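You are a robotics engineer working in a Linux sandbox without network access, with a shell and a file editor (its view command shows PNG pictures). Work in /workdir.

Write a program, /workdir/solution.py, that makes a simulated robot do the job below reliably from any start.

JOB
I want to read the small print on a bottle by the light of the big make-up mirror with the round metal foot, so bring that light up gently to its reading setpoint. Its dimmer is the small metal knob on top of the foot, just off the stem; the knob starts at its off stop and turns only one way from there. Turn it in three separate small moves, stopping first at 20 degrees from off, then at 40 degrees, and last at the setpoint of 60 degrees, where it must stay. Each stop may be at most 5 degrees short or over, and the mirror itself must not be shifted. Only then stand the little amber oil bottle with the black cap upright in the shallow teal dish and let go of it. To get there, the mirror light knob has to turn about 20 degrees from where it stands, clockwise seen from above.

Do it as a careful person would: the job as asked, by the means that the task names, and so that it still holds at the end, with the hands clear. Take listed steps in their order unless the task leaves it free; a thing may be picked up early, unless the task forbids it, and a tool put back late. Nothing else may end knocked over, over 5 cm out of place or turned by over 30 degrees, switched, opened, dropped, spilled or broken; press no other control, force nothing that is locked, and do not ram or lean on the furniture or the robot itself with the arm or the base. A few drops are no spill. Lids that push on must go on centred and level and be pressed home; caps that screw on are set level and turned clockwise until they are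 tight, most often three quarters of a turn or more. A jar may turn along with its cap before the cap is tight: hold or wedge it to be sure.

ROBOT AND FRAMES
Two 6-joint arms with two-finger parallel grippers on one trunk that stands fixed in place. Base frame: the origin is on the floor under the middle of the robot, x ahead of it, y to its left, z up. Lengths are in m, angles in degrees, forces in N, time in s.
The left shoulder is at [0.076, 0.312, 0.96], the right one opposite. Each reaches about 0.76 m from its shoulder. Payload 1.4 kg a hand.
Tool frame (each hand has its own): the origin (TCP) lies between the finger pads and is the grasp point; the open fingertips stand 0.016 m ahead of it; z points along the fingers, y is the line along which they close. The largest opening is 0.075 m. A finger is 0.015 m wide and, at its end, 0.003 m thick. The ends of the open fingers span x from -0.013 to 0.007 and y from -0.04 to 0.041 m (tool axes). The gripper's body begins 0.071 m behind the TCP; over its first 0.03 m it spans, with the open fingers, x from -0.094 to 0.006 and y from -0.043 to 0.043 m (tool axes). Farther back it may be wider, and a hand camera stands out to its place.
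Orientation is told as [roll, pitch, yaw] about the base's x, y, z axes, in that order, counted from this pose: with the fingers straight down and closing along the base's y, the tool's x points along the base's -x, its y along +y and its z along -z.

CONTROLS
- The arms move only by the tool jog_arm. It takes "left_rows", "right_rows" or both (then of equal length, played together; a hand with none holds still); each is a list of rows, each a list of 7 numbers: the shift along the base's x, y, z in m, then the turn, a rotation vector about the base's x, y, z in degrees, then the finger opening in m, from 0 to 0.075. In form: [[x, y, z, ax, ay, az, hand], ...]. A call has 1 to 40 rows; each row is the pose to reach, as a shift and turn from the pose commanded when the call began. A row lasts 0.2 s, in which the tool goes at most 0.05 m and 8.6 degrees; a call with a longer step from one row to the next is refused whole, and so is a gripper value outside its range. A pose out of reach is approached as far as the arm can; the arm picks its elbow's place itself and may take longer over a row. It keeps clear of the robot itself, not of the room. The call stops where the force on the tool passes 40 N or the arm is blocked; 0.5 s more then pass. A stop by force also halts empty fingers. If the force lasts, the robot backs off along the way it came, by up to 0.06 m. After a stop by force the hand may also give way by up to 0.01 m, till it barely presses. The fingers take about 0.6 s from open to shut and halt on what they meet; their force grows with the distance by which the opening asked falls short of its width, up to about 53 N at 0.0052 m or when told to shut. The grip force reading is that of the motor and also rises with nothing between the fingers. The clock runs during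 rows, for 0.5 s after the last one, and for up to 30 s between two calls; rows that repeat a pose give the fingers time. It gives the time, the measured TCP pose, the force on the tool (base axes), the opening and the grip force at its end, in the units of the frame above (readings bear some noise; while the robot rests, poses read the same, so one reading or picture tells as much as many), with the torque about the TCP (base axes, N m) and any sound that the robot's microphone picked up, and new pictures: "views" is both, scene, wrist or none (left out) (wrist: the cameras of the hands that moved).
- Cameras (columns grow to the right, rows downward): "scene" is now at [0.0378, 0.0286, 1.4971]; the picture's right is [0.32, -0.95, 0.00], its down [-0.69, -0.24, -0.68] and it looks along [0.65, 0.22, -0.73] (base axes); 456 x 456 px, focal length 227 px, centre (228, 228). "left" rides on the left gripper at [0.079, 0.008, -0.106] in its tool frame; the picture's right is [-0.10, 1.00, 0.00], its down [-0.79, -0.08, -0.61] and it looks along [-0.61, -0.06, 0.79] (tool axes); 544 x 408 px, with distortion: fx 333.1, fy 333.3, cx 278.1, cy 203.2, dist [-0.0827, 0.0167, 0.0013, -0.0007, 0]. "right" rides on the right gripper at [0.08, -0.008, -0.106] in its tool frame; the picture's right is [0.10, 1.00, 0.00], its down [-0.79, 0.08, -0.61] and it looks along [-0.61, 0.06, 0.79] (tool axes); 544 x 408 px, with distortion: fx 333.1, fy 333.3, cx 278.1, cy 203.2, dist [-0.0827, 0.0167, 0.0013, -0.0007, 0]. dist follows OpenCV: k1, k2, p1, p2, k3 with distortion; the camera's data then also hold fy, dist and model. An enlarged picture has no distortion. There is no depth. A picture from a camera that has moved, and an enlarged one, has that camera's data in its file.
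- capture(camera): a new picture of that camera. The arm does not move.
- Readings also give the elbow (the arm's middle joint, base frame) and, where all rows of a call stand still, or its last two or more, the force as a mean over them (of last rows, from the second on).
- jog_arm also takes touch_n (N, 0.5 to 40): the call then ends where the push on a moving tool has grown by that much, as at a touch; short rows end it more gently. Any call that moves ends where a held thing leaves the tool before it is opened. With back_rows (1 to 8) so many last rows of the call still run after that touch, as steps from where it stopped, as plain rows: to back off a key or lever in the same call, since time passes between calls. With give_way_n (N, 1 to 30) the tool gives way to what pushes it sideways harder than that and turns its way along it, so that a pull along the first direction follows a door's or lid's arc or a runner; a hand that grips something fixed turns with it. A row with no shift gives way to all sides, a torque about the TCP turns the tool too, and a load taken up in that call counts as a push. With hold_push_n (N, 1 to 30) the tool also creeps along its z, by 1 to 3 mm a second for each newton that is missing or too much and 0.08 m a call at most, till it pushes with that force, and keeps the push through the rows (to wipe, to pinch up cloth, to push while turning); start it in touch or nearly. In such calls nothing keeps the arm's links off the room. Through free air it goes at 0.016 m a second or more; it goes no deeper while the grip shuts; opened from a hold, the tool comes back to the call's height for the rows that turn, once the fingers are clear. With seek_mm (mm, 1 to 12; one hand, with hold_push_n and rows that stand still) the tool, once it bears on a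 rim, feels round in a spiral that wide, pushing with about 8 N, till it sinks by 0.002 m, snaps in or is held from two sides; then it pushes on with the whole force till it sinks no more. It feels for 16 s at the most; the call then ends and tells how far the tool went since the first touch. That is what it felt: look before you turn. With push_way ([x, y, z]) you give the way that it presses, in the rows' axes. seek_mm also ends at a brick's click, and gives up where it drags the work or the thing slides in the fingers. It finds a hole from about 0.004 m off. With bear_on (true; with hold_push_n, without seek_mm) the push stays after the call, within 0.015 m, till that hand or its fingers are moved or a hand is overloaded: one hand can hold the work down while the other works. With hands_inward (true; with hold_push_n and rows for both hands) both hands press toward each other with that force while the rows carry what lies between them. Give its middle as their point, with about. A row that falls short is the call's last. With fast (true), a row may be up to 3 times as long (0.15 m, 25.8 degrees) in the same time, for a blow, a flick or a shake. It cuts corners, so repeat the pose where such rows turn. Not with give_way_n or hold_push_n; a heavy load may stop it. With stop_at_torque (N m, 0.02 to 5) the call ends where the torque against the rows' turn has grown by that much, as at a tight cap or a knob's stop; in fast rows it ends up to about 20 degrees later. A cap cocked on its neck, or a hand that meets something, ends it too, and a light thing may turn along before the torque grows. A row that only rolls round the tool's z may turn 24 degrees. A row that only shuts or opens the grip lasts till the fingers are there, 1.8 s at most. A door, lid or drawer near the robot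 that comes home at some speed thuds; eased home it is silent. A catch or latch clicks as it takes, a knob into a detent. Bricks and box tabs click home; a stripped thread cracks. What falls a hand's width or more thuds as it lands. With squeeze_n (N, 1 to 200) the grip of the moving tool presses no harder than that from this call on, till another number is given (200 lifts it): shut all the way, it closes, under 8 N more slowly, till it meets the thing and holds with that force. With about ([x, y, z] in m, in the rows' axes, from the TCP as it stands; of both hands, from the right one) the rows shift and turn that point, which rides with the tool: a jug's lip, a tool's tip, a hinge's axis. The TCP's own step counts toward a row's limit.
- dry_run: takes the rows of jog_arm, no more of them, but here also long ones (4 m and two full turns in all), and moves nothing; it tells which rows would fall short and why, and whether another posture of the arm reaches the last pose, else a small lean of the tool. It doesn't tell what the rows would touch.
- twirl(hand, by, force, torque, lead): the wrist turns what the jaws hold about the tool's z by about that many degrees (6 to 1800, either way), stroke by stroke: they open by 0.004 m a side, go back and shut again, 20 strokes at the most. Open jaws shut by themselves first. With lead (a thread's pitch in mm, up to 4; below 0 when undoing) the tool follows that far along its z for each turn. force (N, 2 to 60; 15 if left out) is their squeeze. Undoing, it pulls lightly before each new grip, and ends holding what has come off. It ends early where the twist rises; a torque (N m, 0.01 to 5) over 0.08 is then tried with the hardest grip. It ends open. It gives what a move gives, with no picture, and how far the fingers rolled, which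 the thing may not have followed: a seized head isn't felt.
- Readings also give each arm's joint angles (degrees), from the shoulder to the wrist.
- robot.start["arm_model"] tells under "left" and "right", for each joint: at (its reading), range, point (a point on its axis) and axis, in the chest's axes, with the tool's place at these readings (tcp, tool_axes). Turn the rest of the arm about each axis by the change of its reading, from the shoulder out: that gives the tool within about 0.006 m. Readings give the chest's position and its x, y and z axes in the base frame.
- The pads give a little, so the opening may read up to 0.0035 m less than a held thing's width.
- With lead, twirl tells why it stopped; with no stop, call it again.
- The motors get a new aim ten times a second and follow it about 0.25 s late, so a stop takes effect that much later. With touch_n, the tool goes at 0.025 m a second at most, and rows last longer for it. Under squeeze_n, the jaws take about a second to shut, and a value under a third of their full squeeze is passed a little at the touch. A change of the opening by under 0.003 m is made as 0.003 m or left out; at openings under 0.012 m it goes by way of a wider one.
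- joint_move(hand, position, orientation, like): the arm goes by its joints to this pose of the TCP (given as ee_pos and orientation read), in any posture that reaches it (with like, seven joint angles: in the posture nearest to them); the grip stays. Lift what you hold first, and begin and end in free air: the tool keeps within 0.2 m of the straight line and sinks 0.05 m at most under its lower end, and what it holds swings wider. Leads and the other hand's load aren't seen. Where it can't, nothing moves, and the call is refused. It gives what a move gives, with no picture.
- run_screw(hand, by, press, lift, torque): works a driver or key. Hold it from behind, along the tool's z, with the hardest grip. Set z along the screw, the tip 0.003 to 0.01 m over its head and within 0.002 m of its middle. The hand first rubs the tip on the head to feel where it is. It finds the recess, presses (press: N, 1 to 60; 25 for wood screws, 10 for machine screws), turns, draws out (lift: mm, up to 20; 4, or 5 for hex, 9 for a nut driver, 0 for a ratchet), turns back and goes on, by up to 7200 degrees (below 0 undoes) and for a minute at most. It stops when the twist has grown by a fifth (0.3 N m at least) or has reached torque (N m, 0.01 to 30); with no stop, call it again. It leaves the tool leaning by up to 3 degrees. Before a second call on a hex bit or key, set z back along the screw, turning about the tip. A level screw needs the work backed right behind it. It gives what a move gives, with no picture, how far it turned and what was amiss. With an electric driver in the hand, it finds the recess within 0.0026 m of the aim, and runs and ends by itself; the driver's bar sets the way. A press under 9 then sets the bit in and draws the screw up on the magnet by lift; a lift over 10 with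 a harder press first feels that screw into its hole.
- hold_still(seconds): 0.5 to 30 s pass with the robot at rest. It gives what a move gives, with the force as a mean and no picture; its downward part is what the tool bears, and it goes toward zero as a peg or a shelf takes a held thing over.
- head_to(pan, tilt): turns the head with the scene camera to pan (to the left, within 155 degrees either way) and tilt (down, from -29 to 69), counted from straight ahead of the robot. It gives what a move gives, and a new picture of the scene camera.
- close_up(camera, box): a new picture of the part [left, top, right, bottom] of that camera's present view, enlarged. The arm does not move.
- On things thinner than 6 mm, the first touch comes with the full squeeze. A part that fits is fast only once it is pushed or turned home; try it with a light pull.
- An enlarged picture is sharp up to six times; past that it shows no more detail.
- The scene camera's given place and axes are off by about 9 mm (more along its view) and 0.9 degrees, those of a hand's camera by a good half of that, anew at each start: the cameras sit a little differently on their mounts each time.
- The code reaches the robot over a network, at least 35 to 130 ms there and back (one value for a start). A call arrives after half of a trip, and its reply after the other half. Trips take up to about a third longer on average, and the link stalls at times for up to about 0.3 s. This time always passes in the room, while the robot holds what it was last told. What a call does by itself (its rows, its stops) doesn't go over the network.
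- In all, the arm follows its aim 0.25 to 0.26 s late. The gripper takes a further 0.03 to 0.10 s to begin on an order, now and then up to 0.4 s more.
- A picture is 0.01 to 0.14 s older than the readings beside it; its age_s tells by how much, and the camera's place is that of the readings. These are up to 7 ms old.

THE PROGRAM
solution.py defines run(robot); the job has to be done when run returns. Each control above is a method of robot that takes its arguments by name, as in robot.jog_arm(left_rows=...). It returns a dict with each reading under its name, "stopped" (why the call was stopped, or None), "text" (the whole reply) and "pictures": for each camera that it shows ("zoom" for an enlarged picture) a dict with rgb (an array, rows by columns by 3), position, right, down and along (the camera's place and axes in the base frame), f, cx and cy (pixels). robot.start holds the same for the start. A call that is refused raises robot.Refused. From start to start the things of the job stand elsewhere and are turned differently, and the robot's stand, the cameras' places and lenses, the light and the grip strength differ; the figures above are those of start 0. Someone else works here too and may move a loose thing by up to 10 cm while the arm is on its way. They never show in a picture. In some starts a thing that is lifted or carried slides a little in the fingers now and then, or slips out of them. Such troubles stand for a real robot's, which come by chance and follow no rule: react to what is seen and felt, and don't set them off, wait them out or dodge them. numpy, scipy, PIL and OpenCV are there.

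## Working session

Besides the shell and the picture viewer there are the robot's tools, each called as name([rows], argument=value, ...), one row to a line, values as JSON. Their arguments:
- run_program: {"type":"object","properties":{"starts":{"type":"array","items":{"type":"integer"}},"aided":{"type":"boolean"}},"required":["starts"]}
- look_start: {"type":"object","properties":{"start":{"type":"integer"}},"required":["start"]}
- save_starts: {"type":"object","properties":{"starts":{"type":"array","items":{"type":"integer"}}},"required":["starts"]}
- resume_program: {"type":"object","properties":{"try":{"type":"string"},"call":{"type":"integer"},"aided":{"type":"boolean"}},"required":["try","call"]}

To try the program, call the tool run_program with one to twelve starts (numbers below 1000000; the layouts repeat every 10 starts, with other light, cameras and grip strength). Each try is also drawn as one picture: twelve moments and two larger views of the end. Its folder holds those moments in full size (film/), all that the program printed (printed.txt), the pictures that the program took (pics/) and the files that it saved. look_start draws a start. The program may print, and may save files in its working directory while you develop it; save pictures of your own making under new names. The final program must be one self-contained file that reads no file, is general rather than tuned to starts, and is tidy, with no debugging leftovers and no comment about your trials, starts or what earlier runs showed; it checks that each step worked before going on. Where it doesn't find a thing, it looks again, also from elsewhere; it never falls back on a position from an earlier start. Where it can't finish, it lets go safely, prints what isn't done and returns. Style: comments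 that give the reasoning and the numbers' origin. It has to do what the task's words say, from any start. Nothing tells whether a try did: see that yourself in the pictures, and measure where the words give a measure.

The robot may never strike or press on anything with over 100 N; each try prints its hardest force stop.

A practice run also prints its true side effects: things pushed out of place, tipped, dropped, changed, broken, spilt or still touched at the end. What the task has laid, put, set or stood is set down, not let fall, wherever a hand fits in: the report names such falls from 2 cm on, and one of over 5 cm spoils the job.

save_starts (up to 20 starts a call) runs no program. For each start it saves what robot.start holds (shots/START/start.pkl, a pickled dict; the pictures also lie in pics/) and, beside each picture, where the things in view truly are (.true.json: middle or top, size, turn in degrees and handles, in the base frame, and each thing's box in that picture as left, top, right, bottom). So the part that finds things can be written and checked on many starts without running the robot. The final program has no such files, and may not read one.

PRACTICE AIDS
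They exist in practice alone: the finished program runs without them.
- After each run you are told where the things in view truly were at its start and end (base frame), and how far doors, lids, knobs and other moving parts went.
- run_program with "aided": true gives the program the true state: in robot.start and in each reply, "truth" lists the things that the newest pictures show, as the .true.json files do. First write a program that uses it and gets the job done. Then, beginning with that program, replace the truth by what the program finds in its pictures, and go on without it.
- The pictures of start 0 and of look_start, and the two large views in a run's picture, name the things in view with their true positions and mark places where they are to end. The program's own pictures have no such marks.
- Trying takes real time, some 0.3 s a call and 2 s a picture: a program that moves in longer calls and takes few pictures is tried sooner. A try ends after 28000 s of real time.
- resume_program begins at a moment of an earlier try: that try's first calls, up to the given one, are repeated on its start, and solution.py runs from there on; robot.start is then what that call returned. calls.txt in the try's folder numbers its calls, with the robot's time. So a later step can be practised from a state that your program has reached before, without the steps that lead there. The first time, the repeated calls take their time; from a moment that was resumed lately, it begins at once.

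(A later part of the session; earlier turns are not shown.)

run_program(starts=[41720,58311,60942,73583,81264,92715,104836,215477,336098,457149])

```text
start 41720: the program ran to its end; ended at 176 s after 154 calls; force stops 0; side effects: none; picture: runs/018_start41720/film.png
truly, at the start (base frame, m): oil dropper bottle middle [0.381, 0.109, 0.94], turned -83.0 degrees; ring dish middle [0.481, 0.136, 0.909], turned -64.0 degrees; white face cloth middle [0.471, 0.362, 0.907], its own corners [[0.339, 0.254, 0.905], [0.343, 0.258, 0.91], [0.637, 0.327, 0.908], [0.633, 0.33, 0.903]], 50% lying open; main cupboard inner door middle [0.388, -0.246, 0.592], turned to 0.0 degrees (shut 0.0, open 100.0); lid middle [0.381, 0.109, 0.974], turned -83.0 degrees; basin plug middle [0.55, 0.567, 0.751], turned -83.0 degrees; main cupboard outer door middle [0.431, -0.611, 0.592], turned to 0.0 degrees (shut 0.0, open 92.0); corner cupboard inner door middle [0.301, 0.495, 0.592], turned to 0.0 degrees (shut 0.0, open 100.0)
truly, at the end (base frame, m): oil dropper bottle middle [0.488, 0.135, 0.944], turned -73.0 degrees; ring dish middle [0.481, 0.136, 0.909], turned -64.0 degrees; white face cloth middle [0.471, 0.362, 0.907], its own corners [[0.339, 0.254, 0.905], [0.343, 0.258, 0.91], [0.637, 0.327, 0.908], [0.633, 0.33, 0.903]], 50% lying open; lid middle [0.488, 0.135, 0.978], turned -73.0 degrees; main cupboard inner door middle [0.388, -0.246, 0.592], turned to 0.0 degrees (shut 0.0, open 100.0); lighted make-up mirror middle [0.719, 0.38, 1.096], turned -89.0 degrees; power flosser middle [0.753, 0.522, 1.036], turned -71.0 degrees; basin plug middle [0.55, 0.567, 0.751], turned -83.0 degrees; lighted mirror head middle [0.719, 0.38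, 1.282], turned to 29.6 degrees (shut -10.0, open 32.0); top vanity drawer middle [0.515, 0.145, 0.771], slid to 0.0 (shut 0.0, open 0.38); flosser base middle [0.753, 0.522, 0.912], turned -83.0 degrees; flosser base cord middle [0.814, 0.372, 0.999]; soap pump middle [0.74, 0.648, 1.095], slid to -0.0 (shut 0.0, open 0.012); mirror cord middle [0.806, 0.277, 1.041]; hand soap bottle middle [0.742, 0.647, 0.982], turned -63.0 degrees; main cupboard outer door middle [0.431, -0.611, 0.592], turned to 0.0 degrees (shut 0.0, open 92.0)
truly, parts that move: main cupboard inner door turns from 0 (shut) to 100 (open) degrees: 0 at the start, 0 to 0 on the way, 0 at the end; main cupboard outer door turns from 0 (shut) to 92 (open) degrees: 0 at the start, 0 to 0 on the way, 0 at the end; corner cupboard inner door turns from 0 (shut) to 100 (open) degrees: 0 at the start, 0 to 0 on the way, 0 at the end; lighted mirror head turns from -10 (shut) to 32 (open) degrees: 29.6 at the start, 29.6 to 29.6 on the way, 29.6 at the end; top vanity drawer slides from 0 (shut) to 380 (open) mm: 0 at the start, 0 to 0 on the way, 0 at the end; soap pump slides from 0 (shut) to 12 (open) mm: -0 at the start, -0 to -0 on the way, -0 at the end; mirror light knob turns from 0 (shut) to 90 (open) degrees: 0 at the start, 0 to 60.7 on the way, 60.7 at the end; flosser button slides from 0 (shut) to 2 (open) mm: -0 at the start, -0 to -0 on the way, -0 at the end
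The knob has stopped at 20.7 degrees.
The knob has stopped at 40.8 degrees.
The knob has stopped at 60.6 degrees.
The mirror is seen 0 mm from where it stood.
The bottle stands in the dish.

start 58311: the program ran to its end; ended at 201 s after 169 calls; force stops 0; side effects: none; picture: runs/018_start58311/film.png
truly, at the start (base frame, m): oil dropper bottle middle [0.413, 0.151, 0.94], turned -83.0 degrees; ring dish middle [0.572, 0.117, 0.909], turned -147.0 degrees; white face cloth middle [0.503, 0.403, 0.907], its own corners [[0.371, 0.295, 0.905], [0.375, 0.3, 0.91], [0.669, 0.368, 0.908], [0.665, 0.371, 0.903]], 50% lying open; main cupboard inner door middle [0.42, -0.205, 0.592], turned to 0.0 degrees (shut 0.0, open 100.0); lid middle [0.413, 0.151, 0.974], turned -83.0 degrees; main cupboard outer door middle [0.463, -0.57, 0.592], turned to 0.0 degrees (shut 0.0, open 92.0)
truly, at the end (base frame, m): oil dropper bottle middle [0.578, 0.116, 0.944], turned -76.0 degrees; ring dish middle [0.572, 0.117, 0.909], turned -147.0 degrees; white face cloth middle [0.503, 0.403, 0.907], its own corners [[0.371, 0.295, 0.905], [0.375, 0.3, 0.91], [0.669, 0.368, 0.908], [0.665, 0.371, 0.903]], 50% lying open; main cupboard inner door middle [0.42, -0.205, 0.592], turned to 0.0 degrees (shut 0.0, open 100.0); lid middle [0.578, 0.116, 0.978], turned -76.0 degrees; lighted make-up mirror middle [0.751, 0.421, 1.096], turned -89.0 degrees; top vanity drawer middle [0.547, 0.186, 0.771], slid to 0.0 (shut 0.0, open 0.38); lighted mirror head middle [0.751, 0.421, 1.282], turned to 29.6 degrees (shut -10.0, open 32.0); basin plug middle [0.582, 0.609, 0.751], turned -83.0 degrees; power flosser middle [0.785, 0.563, 1.036], turned -71.0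 degrees; main cupboard outer door middle [0.463, -0.57, 0.592], turned to 0.0 degrees (shut 0.0, open 92.0); mirror cord middle [0.838, 0.318, 1.041]; flosser base middle [0.785, 0.563, 0.912], turned -83.0 degrees
truly, parts that move: main cupboard inner door turns from 0 (shut) to 100 (open) degrees: 0 at the start, 0 to 0 on the way, 0 at the end; main cupboard outer door turns from 0 (shut) to 92 (open) degrees: 0 at the start, 0 to 0 on the way, 0 at the end; top vanity drawer slides from 0 (shut) to 380 (open) mm: 0 at the start, 0 to 0 on the way, 0 at the end; lighted mirror head turns from -10 (shut) to 32 (open) degrees: 29.6 at the start, 29.6 to 29.6 on the way, 29.6 at the end; mirror light knob turns from 0 (shut) to 90 (open) degrees: 0 at the start, 0 to 61.7 on the way, 61.7 at the end; flosser button slides from 0 (shut) to 2 (open) mm: -0 at the start, -0 to -0 on the way, -0 at the end; soap pump slides from 0 (shut) to 12 (open) mm: -0 at the start, -0 to -0 on the way, -0 at the end; second vanity drawer slides from 0 (shut) to 380 (open) mm: 0 at the start, 0 to 0 on the way, 0 at the end
The knob has stopped at 20.5 degrees.
The knob has stopped at 41.1 degrees.
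The knob has stopped at 61.5 degrees.
The mirror is seen 1 mm from where it stood.
The bottle stands in the dish.

start 60942: the program ran to its end; ended at 198 s after 162 calls; force stops 0; side effects: none; picture: runs/018_start60942/film.png
truly, at the start (base frame, m): oil dropper bottle middle [0.596, 0.085, 0.94], turned -51.0 degrees; ring dish middle [0.689, 0.241, 0.909], turned -62.0 degrees; white face cloth middle [0.538, 0.347, 0.907], its own corners [[0.484, 0.185, 0.905], [0.485, 0.191, 0.91], [0.696, 0.405, 0.908], [0.692, 0.405, 0.903]], 50% lying open; corner cupboard inner door middle [0.323, 0.368, 0.592], turned to 0.0 degrees (shut 0.0, open 100.0); lid middle [0.596, 0.085, 0.974], turned -51.0 degrees; top vanity drawer middle [0.691, 0.186, 0.771], slid to 0.0 (shut 0.0, open 0.38)
truly, at the end (base frame, m): oil dropper bottle middle [0.696, 0.241, 0.944], turned -34.0 degrees; ring dish middle [0.689, 0.241, 0.909], turned -62.0 degrees; white face cloth middle [0.538, 0.347, 0.907], its own corners [[0.484, 0.185, 0.905], [0.485, 0.191, 0.91], [0.696, 0.405, 0.908], [0.692, 0.405, 0.903]], 50% lying open; lid middle [0.696, 0.241, 0.978], turned -34.0 degrees; basin plug middle [0.495, 0.562, 0.751], turned -51.0 degrees; lighted make-up mirror middle [0.738, 0.494, 1.096], turned -57.0 degrees; toothpaste tube middle [0.581, 0.678, 0.912], turned 127.0 degrees; power flosser middle [0.691, 0.632, 1.036], turned -39.0 degrees; hand soap bottle middle [0.615, 0.733, 0.982], turned -31.0 degrees; lighted mirror head middle [0.738, 0.494, 1.282], turned to 29.6 degrees (shut -10.0, open 32.0); flosser base cord middle [0.822, 0.538, 0.999]
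truly, parts that move: corner cupboard inner door turns from 0 (shut) to 100 (open) degrees: 0 at the start, 0 to 0 on the way, 0 at the end; top vanity drawer slides from 0 (shut) to 380 (open) mm: 0 at the start, 0 to 0 on the way, 0 at the end; soap pump slides from 0 (shut) to 12 (open) mm: -0 at the start, -0 to -0 on the way, -0 at the end; corner tap lever turns from 0 (shut) to 24 (open) degrees: -0 at the start, -0 to -0 on the way, -0 at the end; lighted mirror head turns from -10 (shut) to 32 (open) degrees: 29.6 at the start, 29.6 to 29.6 on the way, 29.6 at the end; mirror light knob turns from 0 (shut) to 90 (open) degrees: 0 at the start, 0 to 60.7 on the way, 60.7 at the end; flosser button slides from 0 (shut) to 2 (open) mm: -0 at the start, -0 to -0 on the way, -0 at the end; second vanity drawer slides from 0 (shut) to 380 (open) mm: 0 at the start, 0 to 0 on the way, 0 at the end
The knob has stopped at 20.3 degrees.
The knob has stopped at 39.8 degrees.
The knob has stopped at 60.2 degrees.
The mirror is seen 1 mm from where it stood.
The bottle stands in the dish.

start 73583: the program ran to its end; ended at 202 s after 179 calls; force stops 0; side effects: none; picture: runs/018_start73583/film.png
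truly, at the start (base frame, m): oil dropper bottle middle [0.375, 0.135, 0.94], turned -89.0 degrees; ring dish middle [0.521, 0.14, 0.909], turned 23.0 degrees; white face cloth middle [0.489, 0.378, 0.907], its own corners [[0.348, 0.283, 0.905], [0.352, 0.287, 0.91], [0.651, 0.327, 0.908], [0.647, 0.33, 0.903]], 50% lying open; basin plug middle [0.61, -0.538, 0.751], turned -89.0 degrees; main tap lever middle [0.776, -0.391, 1.01], turned to -0.0 degrees (shut 0.0, open 24.0); bandage box middle [0.646, -0.03, 0.951], turned -89.0 degrees; tall pad jar middle [0.807, -0.296, 0.985], turned -89.0 degrees; wrapped bandage middle [0.651, -0.028, 0.944], its own corners [[0.609, -0.014, 0.902], [0.609, -0.044, 0.902], [0.681, -0.043, 0.996], [0.68, -0.013, 0.996]], 68% lying open; swab jar middle [0.799, -0.201, 0.955], turned -89.0 degrees; swab jar lid middle [0.799, -0.201, 1.026], turned -89.0 degrees; main cupboard inner door middle [0.347, -0.219, 0.592], turned to 0.0 degrees (shut 0.0, open 100.0); lid middle [0.375, 0.135, 0.974], turned -89.0 degrees; tall pad jar lid middle [0.807, -0.296, 1.081], turned -89.0 degrees; white stand mirror middle [0.777, -0.065, 1.054], turned -83.0 degrees; main cupboard outer door middle [0.355, -0.587, 0.592], turned to 0.0 degrees (shut 0.0, open 92.0)
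truly, at the end (base frame, m): oil dropper bottle middle [0.526, 0.138, 0.944], turned -80.0 degrees; ring dish middle [0.521, 0.14, 0.909], turned 23.0 degrees; white face cloth middle [0.489, 0.378, 0.907], its own corners [[0.348, 0.283, 0.905], [0.352, 0.287, 0.91], [0.651, 0.327, 0.908], [0.647, 0.33, 0.903]], 50% lying open; basin plug middle [0.61, -0.538, 0.751], turned -89.0 degrees; lid middle [0.526, 0.138, 0.978], turned -80.0 degrees; main tap lever middle [0.776, -0.391, 1.01], turned to -0.0 degrees (shut 0.0, open 24.0); bandage box middle [0.646, -0.03, 0.951], turned -89.0 degrees; tall pad jar middle [0.807, -0.296, 0.985], turned -89.0 degrees; wrapped bandage middle [0.651, -0.028, 0.944], its own corners [[0.609, -0.014, 0.902], [0.609, -0.044, 0.902], [0.681, -0.043, 0.996], [0.68, -0.013, 0.996]], 68% lying open; swab jar middle [0.799, -0.201, 0.955], turned -89.0 degrees; swab jar lid middle [0.799, -0.201, 1.026], turned -89.0 degrees; main cupboard inner door middle [0.347, -0.219, 0.592], turned to 0.0 degrees (shut 0.0, open 100.0); lighted make-up mirror middle [0.737, 0.371, 1.096], turned -94.0 degrees; tall pad jar lid middle [0.807, -0.296, 1.081], turned -89.0 degrees; white stand mirror middle [0.777, -0.065, 1.054], turned -83.0 degrees; top vanity drawer middle [0.512, 0.157, 0.771], slid to 0.0 (shut 0.0, open 0.38)
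truly, parts that move: main tap lever turns from 0 (shut) to 24 (open) degrees: -0 at the start, -0 to -0 on the way, -0 at the end; main cupboard inner door turns from 0 (shut) to 100 (open) degrees: 0 at the start, 0 to 0 on the way, 0 at the end; main cupboard outer door turns from 0 (shut) to 92 (open) degrees: 0 at the start, 0 to 0 on the way, 0 at the end; top vanity drawer slides from 0 (shut) to 380 (open) mm: 0 at the start, 0 to 0 on the way, 0 at the end; mirror light knob turns from 0 (shut) to 90 (open) degrees: 0 at the start, 0 to 60.3 on the way, 60.3 at the end; flosser button slides from 0 (shut) to 2 (open) mm: -0 at the start, -0 to -0 on the way, -0 at the end; lighted mirror head turns from -10 (shut) to 32 (open) degrees: 29.6 at the start, 29.6 to 29.6 on the way, 29.6 at the end; soap pump slides from 0 (shut) to 12 (open) mm: -0 at the start, -0 to -0 on the way, -0 at the end
The knob has stopped at 19.8 degrees.
The knob has stopped at 41.3 degrees.
The knob has stopped at 60.1 degrees.
The mirror is seen 0 mm from where it stood.
The bottle stands in the dish.

start 81264: the program ran to its end; ended at 185 s after 158 calls; force stops 0; side effects: none; picture: runs/018_start81264/film.png
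truly, at the start (base frame, m): oil dropper bottle middle [0.375, 0.093, 0.94], turned -87.0 degrees; ring dish middle [0.527, 0.062, 0.909], turned 21.0 degrees; bandage box middle [0.652, -0.061, 0.951], turned -87.0 degrees; wrapped bandage middle [0.657, -0.06, 0.944], its own corners [[0.614, -0.047, 0.902], [0.616, -0.077, 0.902], [0.687, -0.073, 0.996], [0.686, -0.043, 0.996]], 68% lying open; white face cloth middle [0.479, 0.34, 0.907], its own corners [[0.342, 0.239, 0.905], [0.346, 0.244, 0.91], [0.643, 0.295, 0.908], [0.639, 0.298, 0.903]], 50% lying open; main cupboard inner door middle [0.361, -0.263, 0.592], turned to 0.0 degrees (shut 0.0, open 100.0); swab jar middle [0.811, -0.226, 0.955], turned -87.0 degrees; basin plug middle [0.636, -0.571, 0.751], turned -87.0 degrees; tall pad jar middle [0.824, -0.321, 0.985], turned -87.0 degrees; main tap lever middle [0.796, -0.417, 1.01], turned to -0.0 degrees (shut 0.0, open 24.0); swab jar lid middle [0.811, -0.226, 1.026], turned -87.0 degrees; white stand mirror middle [0.784, -0.091, 1.054], turned -81.0 degrees; tall pad jar lid middle [0.824, -0.321, 1.081], turned -87.0 degrees; lid middle [0.375, 0.093, 0.974], turned -87.0 degrees; top vanity drawer middle [0.511, 0.12, 0.771], slid to 0.0 (shut 0.0, open 0.38); basin plug middle [0.57, 0.54, 0.751], turned -87.0 degrees
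truly, at the end (base frame, m): oil dropper bottle middle [0.531, 0.061, 0.944], turned -76.0 degrees; ring dish middle [0.527, 0.062, 0.909], turned 21.0 degrees; white face cloth middle [0.479, 0.34, 0.907], its own corners [[0.342, 0.239, 0.905], [0.346, 0.244, 0.91], [0.643, 0.295, 0.908], [0.639, 0.298, 0.903]], 50% lying open; bandage box middle [0.652, -0.061, 0.951], turned -87.0 degrees; wrapped bandage middle [0.657, -0.06, 0.944], its own corners [[0.614, -0.047, 0.902], [0.616, -0.077, 0.902], [0.687, -0.073, 0.996], [0.686, -0.043, 0.996]], 68% lying open; wrapped bandage middle [0.663, -0.061, 0.949], its own corners [[0.625, -0.049, 0.902], [0.627, -0.079, 0.902], [0.69, -0.075, 1.004], [0.688, -0.045, 1.004]], 60% lying open; wrapped bandage middle [0.669, -0.059, 0.954], its own corners [[0.637, -0.046, 0.902], [0.639, -0.076, 0.902], [0.692, -0.073, 1.01], [0.69, -0.043, 1.01]], 49% lying open; wrapped bandage middle [0.673, -0.061, 0.957], its own corners [[0.646, -0.047, 0.902], [0.647, -0.077, 0.902], [0.693, -0.075, 1.014], [0.692, -0.045, 1.014]], 45% lying open; wrapped bandage middle [0.676, -0.059, 0.958], its own corners [[0.652, -0.045, 0.902], [0.654, -0.075, 0.902], [0.694, -0.073, 1.017], [0.692, -0.043, 1.017]], 42% lying open; main cupboard inner door middle [0.361, -0.263, 0.592], turned to 0.0 degrees (shut 0.0, open 100.0); swab jar middle [0.811, -0.226, 0.955], turned -87.0 degrees; basin plug middle [0.636, -0.571, 0.751], turned -87.0 degrees; tall pad jar middle [0.824, -0.321, 0.985], turned -87.0 degrees; main tap lever middle [0.796, -0.417, 1.01], turned to -0.0 degrees (shut 0.0, open 24.0); lighted make-up mirror middle [0.728, 0.343, 1.096], turned -92.0 degrees; swab jar lid middle [0.811, -0.226, 1.026], turned -87.0 degrees
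truly, parts that move: main cupboard inner door turns from 0 (shut) to 100 (open) degrees: 0 at the start, 0 to 0 on the way, 0 at the end; main tap lever turns from 0 (shut) to 24 (open) degrees: -0 at the start, -0 to -0 on the way, -0 at the end; top vanity drawer slides from 0 (shut) to 380 (open) mm: 0 at the start, 0 to 0 on the way, 0 at the end; mirror light knob turns from 0 (shut) to 90 (open) degrees: 0 at the start, 0 to 61.4 on the way, 61.4 at the end; flosser button slides from 0 (shut) to 2 (open) mm: -0 at the start, -0 to -0 on the way, -0 at the end; lighted mirror head turns from -10 (shut) to 32 (open) degrees: 29.6 at the start, 29.6 to 29.6 on the way, 29.6 at the end; soap pump slides from 0 (shut) to 12 (open) mm: -0 at the start, -0 to -0 on the way, -0 at the end
The knob has stopped at 20.8 degrees.
The knob has stopped at 39.8 degrees.
The knob has stopped at 61.1 degrees.
The mirror is seen 1 mm from where it stood.
The bottle stands in the dish.

start 92715: the program ran to its end; ended at 193 s after 158 calls; force stops 0; side effects: none; picture: runs/018_start92715/film.png
truly, at the start (base frame, m): mirror light knob middle [0.676, 0.383, 0.955], turned to 0.0 degrees (shut 0.0, open 90.0); oil dropper bottle middle [0.385, 0.105, 0.94], turned -83.0 degrees; ring dish middle [0.523, 0.08, 0.909], turned 64.0 degrees; white face cloth middle [0.476, 0.358, 0.907], its own corners [[0.344, 0.249, 0.905], [0.348, 0.254, 0.91], [0.641, 0.323, 0.908], [0.637, 0.325, 0.903]], 50% lying open; main cupboard inner door middle [0.392, -0.251, 0.592], turned to 0.0 degrees (shut 0.0, open 100.0); lid middle [0.385, 0.105, 0.974], turned -83.0 degrees; basin plug middle [0.555, 0.563, 0.751], turned -83.0 degrees; main cupboard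 outer door middle [0.435, -0.616, 0.592], turned to 0.0 degrees (shut 0.0, open 92.0); corner cupboard inner door middle [0.305, 0.49, 0.592], turned to 0.0 degrees (shut 0.0, open 100.0)
truly, at the end (base frame, m): mirror light knob middle [0.676, 0.383, 0.955], turned to 60.6 degrees (shut 0.0, open 90.0); oil dropper bottle middle [0.529, 0.078, 0.944], turned -76.0 degrees; ring dish middle [0.523, 0.08, 0.909], turned 64.0 degrees; white face cloth middle [0.476, 0.358, 0.907], its own corners [[0.344, 0.249, 0.905], [0.348, 0.254, 0.91], [0.641, 0.323, 0.908], [0.637, 0.325, 0.903]], 50% lying open; main cupboard inner door middle [0.392, -0.251, 0.592], turned to 0.0 degrees (shut 0.0, open 100.0); lighted make-up mirror middle [0.723, 0.375, 1.096], turned -89.0 degrees; lid middle [0.529, 0.078, 0.978], turned -76.0 degrees; power flosser middle [0.758, 0.517, 1.036], turned -71.0 degrees; basin plug middle [0.555, 0.563, 0.751], turned -83.0 degrees; lighted mirror head middle [0.723, 0.375, 1.282], turned to 29.6 degrees (shut -10.0, open 32.0); toothpaste tube middle [0.689, 0.614, 0.912], turned 95.0 degrees; top vanity drawer middle [0.519, 0.14, 0.771], slid to 0.0 (shut 0.0, open 0.38); flosser base middle [0.758, 0.517, 0.912], turned -83.0 degrees; soap pump middle [0.745, 0.643, 1.095], slid to -0.0 (shut 0.0, open 0.012); flosser base cord middle [0.818, 0.367, 0.999]; mirror cord middle [0.811, 0.273, 1.041]
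truly, parts that move: mirror light knob turns from 0 (shut) to 90 (open) degrees: 0 at the start, 0 to 60.6 on the way, 60.6 at the end; main cupboard inner door turns from 0 (shut) to 100 (open) degrees: 0 at the start, 0 to 0 on the way, 0 at the end; main cupboard outer door turns from 0 (shut) to 92 (open) degrees: 0 at the start, 0 to 0 on the way, 0 at the end; corner cupboard inner door turns from 0 (shut) to 100 (open) degrees: 0 at the start, 0 to 0 on the way, 0 at the end; lighted mirror head turns from -10 (shut) to 32 (open) degrees: 29.6 at the start, 29.6 to 29.6 on the way, 29.6 at the end; top vanity drawer slides from 0 (shut) to 380 (open) mm: 0 at the start, 0 to 0 on the way, 0 at the end; soap pump slides from 0 (shut) to 12 (open) mm: -0 at the start, -0 to -0 on the way, -0 at the end; flosser button slides from 0 (shut) to 2 (open) mm: -0 at the start, -0 to -0 on the way, -0 at the end
The knob has stopped at 20.5 degrees.
The knob has stopped at 40.8 degrees.
The knob has stopped at 60.5 degrees.
The mirror is seen 1 mm from where it stood.
The bottle stands in the dish.

start 104836: the program ran to its end; ended at 195 s after 173 calls; force stops 0; side effects: none; picture: runs/018_start104836/film.png
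truly, at the start (base frame, m): oil dropper bottle middle [0.408, 0.151, 0.94], turned -84.0 degrees; ring dish middle [0.508, 0.224, 0.909], turned -6.0 degrees; white face cloth middle [0.501, 0.403, 0.907], its own corners [[0.368, 0.296, 0.905], [0.372, 0.301, 0.91], [0.666, 0.366, 0.908], [0.662, 0.369, 0.903]], 50% lying open; main cupboard inner door middle [0.411, -0.204, 0.592], turned to 0.0 degrees (shut 0.0, open 100.0); lid middle [0.408, 0.151, 0.974], turned -84.0 degrees; main cupboard outer door middle [0.45, -0.57, 0.592], turned to 0.0 degrees (shut 0.0, open 92.0)
truly, at the end (base frame, m): oil dropper bottle middle [0.516, 0.224, 0.944], turned -70.0 degrees; ring dish middle [0.508, 0.224, 0.909], turned -6.0 degrees; white face cloth middle [0.501, 0.403, 0.907], its own corners [[0.368, 0.296, 0.905], [0.372, 0.301, 0.91], [0.666, 0.366, 0.908], [0.662, 0.369, 0.903]], 50% lying open; lid middle [0.516, 0.224, 0.978], turned -70.0 degrees; main cupboard inner door middle [0.411, -0.204, 0.592], turned to 0.0 degrees (shut 0.0, open 100.0); lighted make-up mirror middle [0.749, 0.418, 1.096], turned -89.0 degrees; top vanity drawer middle [0.542, 0.185, 0.771], slid to 0.0 (shut 0.0, open 0.38); lighted mirror head middle [0.749, 0.418, 1.282], turned to 29.6 degrees (shut -10.0, open 32.0); power flosser middle [0.785, 0.559, 1.036], turned -72.0 degrees; basin plug middle [0.582, 0.607, 0.751], turned -84.0 degrees; main cupboard outer door middle [0.45, -0.57, 0.592], turned to 0.0 degrees (shut 0.0, open 92.0); mirror cord middle [0.835, 0.314, 1.041]; flosser base middle [0.785, 0.559, 0.912], turned -84.0 degrees; flosser base cord middle [0.844, 0.409, 0.999]
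truly, parts that move: main cupboard inner door turns from 0 (shut) to 100 (open) degrees: 0 at the start, 0 to 0 on the way, 0 at the end; main cupboard outer door turns from 0 (shut) to 92 (open) degrees: 0 at the start, 0 to 0 on the way, 0 at the end; top vanity drawer slides from 0 (shut) to 380 (open) mm: 0 at the start, 0 to 0 on the way, 0 at the end; lighted mirror head turns from -10 (shut) to 32 (open) degrees: 29.6 at the start, 29.6 to 29.6 on the way, 29.6 at the end; mirror light knob turns from 0 (shut) to 90 (open) degrees: 0 at the start, 0 to 60.4 on the way, 60.4 at the end; flosser button slides from 0 (shut) to 2 (open) mm: -0 at the start, -0 to -0 on the way, -0 at the end; soap pump slides from 0 (shut) to 12 (open) mm: -0 at the start, -0 to -0 on the way, -0 at the end; second vanity drawer slides from 0 (shut) to 380 (open) mm: 0 at the start, 0 to 0 on the way, 0 at the end
The knob has stopped at 21.1 degrees.
The knob has stopped at 40.9 degrees.
The knob has stopped at 60.2 degrees.
The mirror is seen 0 mm from where it stood.
The bottle stands in the dish.

start 215477: the program ran to its end; ended at 203 s after 177 calls; force stops 0; side effects: none; picture: runs/018_start215477/film.png
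truly, at the start (base frame, m): oil dropper bottle middle [0.377, 0.072, 0.94], turned -89.0 degrees; ring dish middle [0.488, 0.139, 0.909], turned -44.0 degrees; bandage box middle [0.649, -0.092, 0.951], turned -89.0 degrees; wrapped bandage middle [0.654, -0.091, 0.944], its own corners [[0.611, -0.077, 0.902], [0.612, -0.107, 0.902], [0.684, -0.105, 0.996], [0.683, -0.075, 0.996]], 68% lying open; swab jar middle [0.802, -0.263, 0.955], turned -89.0 degrees; white face cloth middle [0.491, 0.315, 0.907], its own corners [[0.35, 0.22, 0.905], [0.354, 0.224, 0.91], [0.653, 0.265, 0.908], [0.649, 0.267, 0.903]], 50% lying open; main cupboard inner door middle [0.35, -0.282, 0.592], turned to 0.0 degrees (shut 0.0, open 100.0); tall pad jar middle [0.811, -0.359, 0.985], turned -89.0 degrees; swab jar lid middle [0.802, -0.263, 1.026], turned -89.0 degrees; white stand mirror middle [0.78, -0.127, 1.054], turned -83.0 degrees; basin plug middle [0.613, -0.601, 0.751], turned -89.0 degrees; main tap lever middle [0.779, -0.453, 1.01], turned to -0.0 degrees (shut 0.0, open 24.0); tall pad jar lid middle [0.811, -0.359, 1.081], turned -89.0 degrees; lid middle [0.377, 0.072, 0.974], turned -89.0 degrees; top vanity drawer middle [0.514, 0.095, 0.771], slid to 0.0 (shut 0.0, open 0.38)
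truly, at the end (base frame, m): oil dropper bottle middle [0.496, 0.137, 0.944], turned -73.0 degrees; ring dish middle [0.488, 0.139, 0.909], turned -44.0 degrees; white face cloth middle [0.491, 0.315, 0.907], its own corners [[0.35, 0.22, 0.905], [0.354, 0.224, 0.91], [0.653, 0.265, 0.908], [0.649, 0.267, 0.903]], 50% lying open; bandage box middle [0.649, -0.092, 0.951], turned -89.0 degrees; wrapped bandage middle [0.654, -0.091, 0.944], its own corners [[0.611, -0.077, 0.902], [0.612, -0.107, 0.902], [0.684, -0.105, 0.996], [0.683, -0.075, 0.996]], 68% lying open; lid middle [0.496, 0.137, 0.978], turned -73.0 degrees; swab jar middle [0.802, -0.263, 0.955], turned -89.0 degrees; main cupboard inner door middle [0.35, -0.282, 0.592], turned to 0.0 degrees (shut 0.0, open 100.0); tall pad jar middle [0.811, -0.359, 0.985], turned -89.0 degrees; swab jar lid middle [0.802, -0.263, 1.026], turned -89.0 degrees; white stand mirror middle [0.78, -0.127, 1.054], turned -83.0 degrees; basin plug middle [0.613, -0.601, 0.751], turned -89.0 degrees; main tap lever middle [0.779, -0.453, 1.01], turned to -0.0 degrees (shut 0.0, open 24.0); lighted make-up mirror middle [0.739, 0.309, 1.096], turned -94.0 degrees; tall pad jar lid middle [0.811, -0.359, 1.081], turned -89.0 degrees; basin plug middle [0.589, 0.512, 0.751], turned -89.0 degrees
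truly, parts that move: main cupboard inner door turns from 0 (shut) to 100 (open) degrees: 0 at the start, 0 to 0 on the way, 0 at the end; main tap lever turns from 0 (shut) to 24 (open) degrees: -0 at the start, -0 to -0 on the way, -0 at the end; top vanity drawer slides from 0 (shut) to 380 (open) mm: 0 at the start, 0 to 0 on the way, 0 at the end; mirror light knob turns from 0 (shut) to 90 (open) degrees: 0 at the start, 0 to 60.6 on the way, 60.6 at the end; flosser button slides from 0 (shut) to 2 (open) mm: -0 at the start, -0 to -0 on the way, -0 at the end; lighted mirror head turns from -10 (shut) to 32 (open) degrees: 29.6 at the start, 29.6 to 29.6 on the way, 29.6 at the end; soap pump slides from 0 (shut) to 12 (open) mm: -0 at the start, -0 to -0 on the way, -0 at the end
The knob has stopped at 19.6 degrees.
The knob has stopped at 41.2 degrees.
The knob has stopped at 60.3 degrees.
The mirror is seen 1 mm from where it stood.
The bottle stands in the dish.

start 336098: the program ran to its end; ended at 204 s after 181 calls; force stops 0; side effects: none; picture: runs/018_start336098/film.png
truly, at the start (base frame, m): oil dropper bottle middle [0.399, 0.058, 0.94], turned -97.0 degrees; ring dish middle [0.521, 0.013, 0.909], turned -128.0 degrees; white face cloth middle [0.545, 0.283, 0.907], its own corners [[0.392, 0.209, 0.905], [0.397, 0.212, 0.91], [0.698, 0.21, 0.908], [0.695, 0.213, 0.903]], 50% lying open; lid middle [0.399, 0.058, 0.974], turned -97.0 degrees; bandage box middle [0.644, -0.142, 0.951], turned -97.0 degrees; wrapped bandage middle [0.65, -0.142, 0.944], its own corners [[0.609, -0.122, 0.902], [0.606, -0.152, 0.902], [0.677, -0.16, 0.996], [0.68, -0.131, 0.996]], 68% lying open; main cupboard inner door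 middle [0.322, -0.289, 0.592], turned to 0.0 degrees (shut 0.0, open 100.0); corner cupboard inner door middle [0.411, 0.452, 0.592], turned to 0.0 degrees (shut 0.0, open 100.0); top vanity drawer middle [0.537, 0.061, 0.771], slid to 0.0 (shut 0.0, open 0.38); swab jar middle [0.771, -0.333, 0.955], turned -97.0 degrees; white stand mirror middle [0.769, -0.196, 1.054], turned -91.0 degrees; swab jar lid middle [0.771, -0.333, 1.026], turned -97.0 degrees; basin plug middle [0.537, -0.641, 0.751], turned -97.0 degrees; tall pad jar middle [0.767, -0.429, 0.985], turned -97.0 degrees; main tap lever middle [0.722, -0.518, 1.01], turned to -0.0 degrees (shut 0.0, open 24.0); tall pad jar lid middle [0.767, -0.429, 1.081], turned -97.0 degrees
truly, at the end (base frame, m): oil dropper bottle middle [0.526, 0.011, 0.944], turned -94.0 degrees; ring dish middle [0.521, 0.013, 0.909], turned -128.0 degrees; white face cloth middle [0.545, 0.283, 0.907], its own corners [[0.392, 0.209, 0.905], [0.397, 0.212, 0.91], [0.698, 0.21, 0.908], [0.695, 0.213, 0.903]], 50% lying open; bandage box middle [0.644, -0.142, 0.951], turned -97.0 degrees; wrapped bandage middle [0.65, -0.142, 0.944], its own corners [[0.609, -0.122, 0.902], [0.606, -0.152, 0.902], [0.677, -0.16, 0.996], [0.68, -0.131, 0.996]], 68% lying open; wrapped bandage middle [0.655, -0.145, 0.949], its own corners [[0.62, -0.125, 0.902], [0.617, -0.155, 0.902], [0.679, -0.163, 1.004], [0.683, -0.133, 1.004]], 60% lying open; main cupboard inner door middle [0.322, -0.289, 0.592], turned to 0.0 degrees (shut 0.0, open 100.0); lid middle [0.526, 0.011, 0.978], turned -94.0 degrees; swab jar middle [0.771, -0.333, 0.955], turned -97.0 degrees; white stand mirror middle [0.769, -0.196, 1.054], turned -91.0 degrees;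 swab jar lid middle [0.771, -0.333, 1.026], turned -97.0 degrees; tall pad jar middle [0.767, -0.429, 0.985], turned -97.0 degrees; top vanity drawer middle [0.537, 0.061, 0.771], slid to 0.0 (shut 0.0, open 0.38); basin plug middle [0.67, 0.464, 0.751], turned -97.0 degrees; lighted make-up mirror middle [0.79, 0.242, 1.096], turned -102.0 degrees; tall pad jar lid middle [0.767, -0.429, 1.081], turned -97.0 degrees
truly, parts that move: main cupboard inner door turns from 0 (shut) to 100 (open) degrees: 0 at the start, 0 to 0 on the way, 0 at the end; corner cupboard inner door turns from 0 (shut) to 100 (open) degrees: 0 at the start, 0 to 0 on the way, 0 at the end; top vanity drawer slides from 0 (shut) to 380 (open) mm: 0 at the start, 0 to 0 on the way, 0 at the end; main tap lever turns from 0 (shut) to 24 (open) degrees: -0 at the start, -0 to -0 on the way, -0 at the end; mirror light knob turns from 0 (shut) to 90 (open) degrees: 0 at the start, 0 to 60.5 on the way, 60.5 at the end; flosser button slides from 0 (shut) to 2 (open) mm: -0 at the start, -0 to -0 on the way, -0 at the end; lighted mirror head turns from -10 (shut) to 32 (open) degrees: 29.6 at the start, 29.6 to 29.6 on the way, 29.6 at the end; soap pump slides from 0 (shut) to 12 (open) mm: -0 at the start, -0 to -0 on the way, -0 at the end
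The knob has stopped at 20.4 degrees.
The knob has stopped at 41.5 degrees.
The knob has stopped at 60.5 degrees.
The mirror is seen 1 mm from where it stood.
The bottle stands in the dish.

start 457149: the program ran to its end; ended at 182 s after 151 calls; force stops 0; side effects: none; picture: runs/018_start457149/film.png
truly, at the start (base frame, m): oil dropper bottle middle [0.39, 0.053, 0.94], turned -90.0 degrees; ring dish middle [0.568, 0.061, 0.909], turned 177.0 degrees; bandage box middle [0.657, -0.118, 0.951], turned -90.0 degrees; wrapped bandage middle [0.663, -0.117, 0.944], its own corners [[0.62, -0.102, 0.902], [0.62, -0.132, 0.902], [0.692, -0.132, 0.996], [0.692, -0.102, 0.996]], 68% lying open; swab jar middle [0.806, -0.293, 0.955], turned -90.0 degrees; main cupboard inner door middle [0.354, -0.301, 0.592], turned to 0.0 degrees (shut 0.0, open 100.0); white stand mirror middle [0.787, -0.157, 1.054], turned -84.0 degrees; swab jar lid middle [0.806, -0.293, 1.026], turned -90.0 degrees; tall pad jar middle [0.813, -0.389, 0.985], turned -90.0 degrees; white face cloth middle [0.51, 0.293, 0.907], its own corners [[0.366, 0.201, 0.905], [0.37, 0.205, 0.91], [0.67, 0.238, 0.908], [0.666, 0.241, 0.903]], 50% lying open; main tap lever middle [0.779, -0.482, 1.01], turned to -0.0 degrees (shut 0.0, open 24.0); lid middle [0.39, 0.053, 0.974], turned -90.0 degrees; tall pad jar lid middle [0.813, -0.389, 1.081], turned -90.0 degrees; top vanity drawer middle [0.527, 0.072, 0.771], slid to 0.0 (shut 0.0, open 0.38); white mirror head middle [0.787, -0.157, 1.197], turned to 17.1 degrees (shut -15.0, open 35.0)
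truly, at the end (base frame, m): oil dropper bottle middle [0.575, 0.057, 0.944], turned -79.0 degrees; ring dish middle [0.568, 0.061, 0.909], turned 177.0 degrees; white face cloth middle [0.51, 0.293, 0.907], its own corners [[0.366, 0.201, 0.905], [0.37, 0.205, 0.91], [0.67, 0.238, 0.908], [0.666, 0.241, 0.903]], 50% lying open; bandage box middle [0.657, -0.118, 0.951], turned -90.0 degrees; wrapped bandage middle [0.663, -0.117, 0.944], its own corners [[0.62, -0.102, 0.902], [0.62, -0.132, 0.902], [0.692, -0.132, 0.996], [0.692, -0.102, 0.996]], 68% lying open; wrapped bandage middle [0.669, -0.119, 0.949], its own corners [[0.631, -0.104, 0.902], [0.631, -0.134, 0.902], [0.694, -0.134, 1.004], [0.694, -0.104, 1.004]], 60% lying open; swab jar middle [0.806, -0.293, 0.955], turned -90.0 degrees; main cupboard inner door middle [0.354, -0.301, 0.592], turned to 0.0 degrees (shut 0.0, open 100.0); white stand mirror middle [0.787, -0.157, 1.054], turned -84.0 degrees; swab jar lid middle [0.806, -0.293, 1.026], turned -90.0 degrees; tall pad jar middle [0.813, -0.389, 0.985], turned -90.0 degrees; main tap lever middle [0.779, -0.482, 1.01], turned to -0.0 degrees (shut 0.0, open 24.0); lid middle [0.575, 0.057, 0.978], turned -79.0 degrees; tall pad jar lid middle [0.813, -0.389, 1.081], turned -90.0 degrees; top vanity drawer middle [0.527, 0.072, 0.771], slid to 0.0 (shut 0.0, open 0.38); basin plug middle [0.613, 0.487, 0.751], turned -90.0 degrees
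truly, parts that move: main cupboard inner door turns from 0 (shut) to 100 (open) degrees: 0 at the start, 0 to 0 on the way, 0 at the end; main tap lever turns from 0 (shut) to 24 (open) degrees: -0 at the start, -0 to -0 on the way, -0 at the end; top vanity drawer slides from 0 (shut) to 380 (open) mm: 0 at the start, 0 to 0 on the way, 0 at the end; white mirror head turns from -15 (shut) to 35 (open) degrees: 17.1 at the start, 17.1 to 17.1 on the way, 17.1 at the end; mirror light knob turns from 0 (shut) to 90 (open) degrees: 0 at the start, 0 to 61 on the way, 61 at the end; flosser button slides from 0 (shut) to 2 (open) mm: -0 at the start, -0 to -0 on the way, -0 at the end; lighted mirror head turns from -10 (shut) to 32 (open) degrees: 29.6 at the start, 29.6 to 29.6 on the way, 29.6 at the end; soap pump slides from 0 (shut) to 12 (open) mm: -0 at the start, -0 to -0 on the way, -0 at the end
The knob has stopped at 19.8 degrees.
The knob has stopped at 39.9 degrees.
The knob has stopped at 60.8 degrees.
The mirror is seen 1 mm from where it stood.
The bottle stands in the dish.
```

View /workdir/runs/018_start336098/film.png

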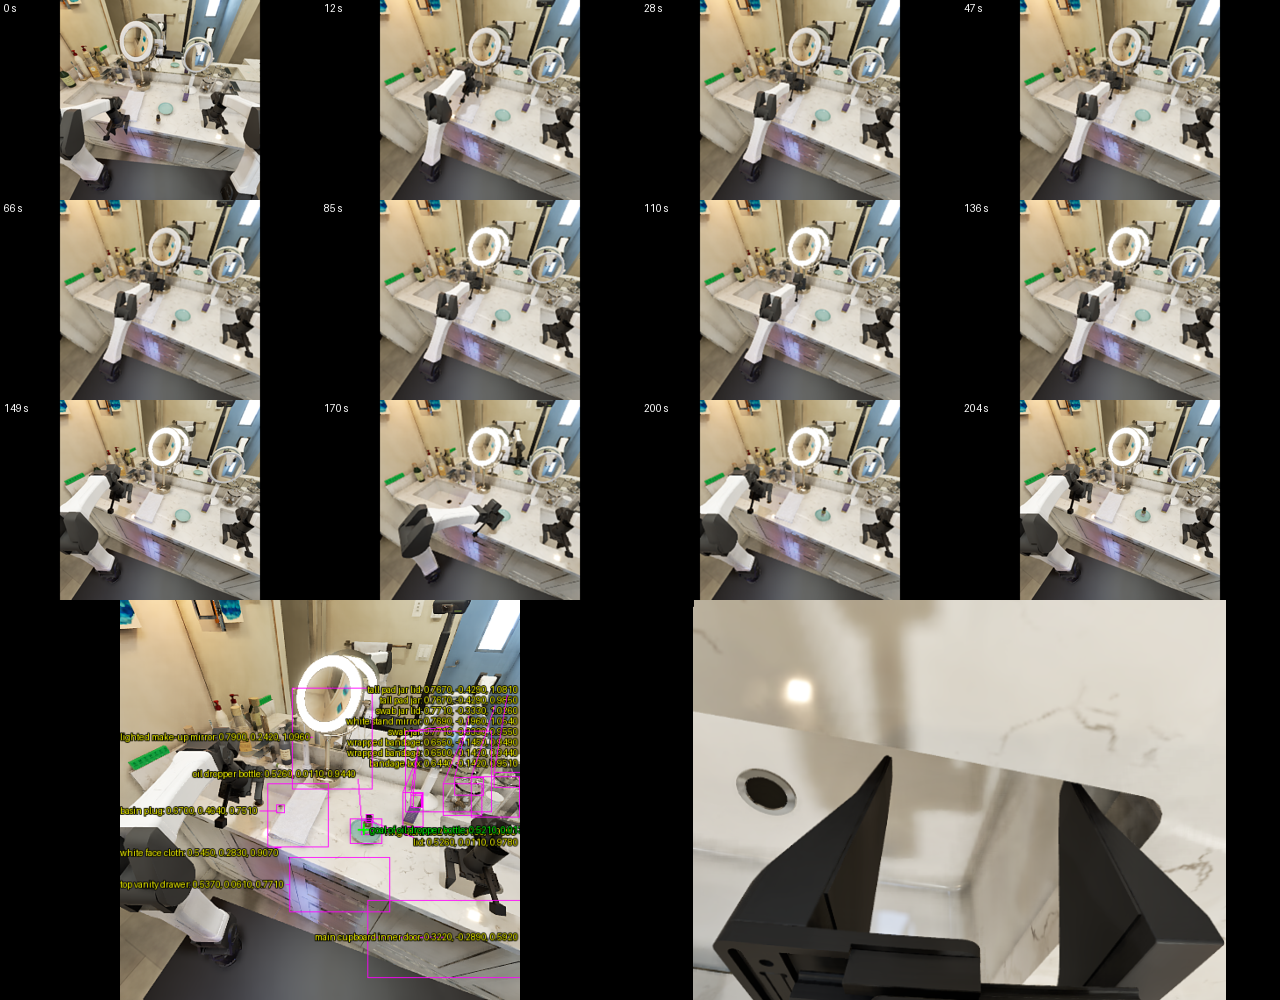

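```bash
cd /workdir && md5sum solution.py runs/018_start336098/solution.py && grep -n "^import\|^from" solution.py
```

```text
5b32fb7a3dfb430af13467be3aef1b75  solution.py
5b32fb7a3dfb430af13467be3aef1b75  runs/018_start336098/solution.py
7:import contextlib
8:import copy
9:import itertools
11:import cv2
12:import numpy as np
13:from scipy.ndimage import gaussian_filter1d
14:from scipy.spatial.transform import Rotation
```

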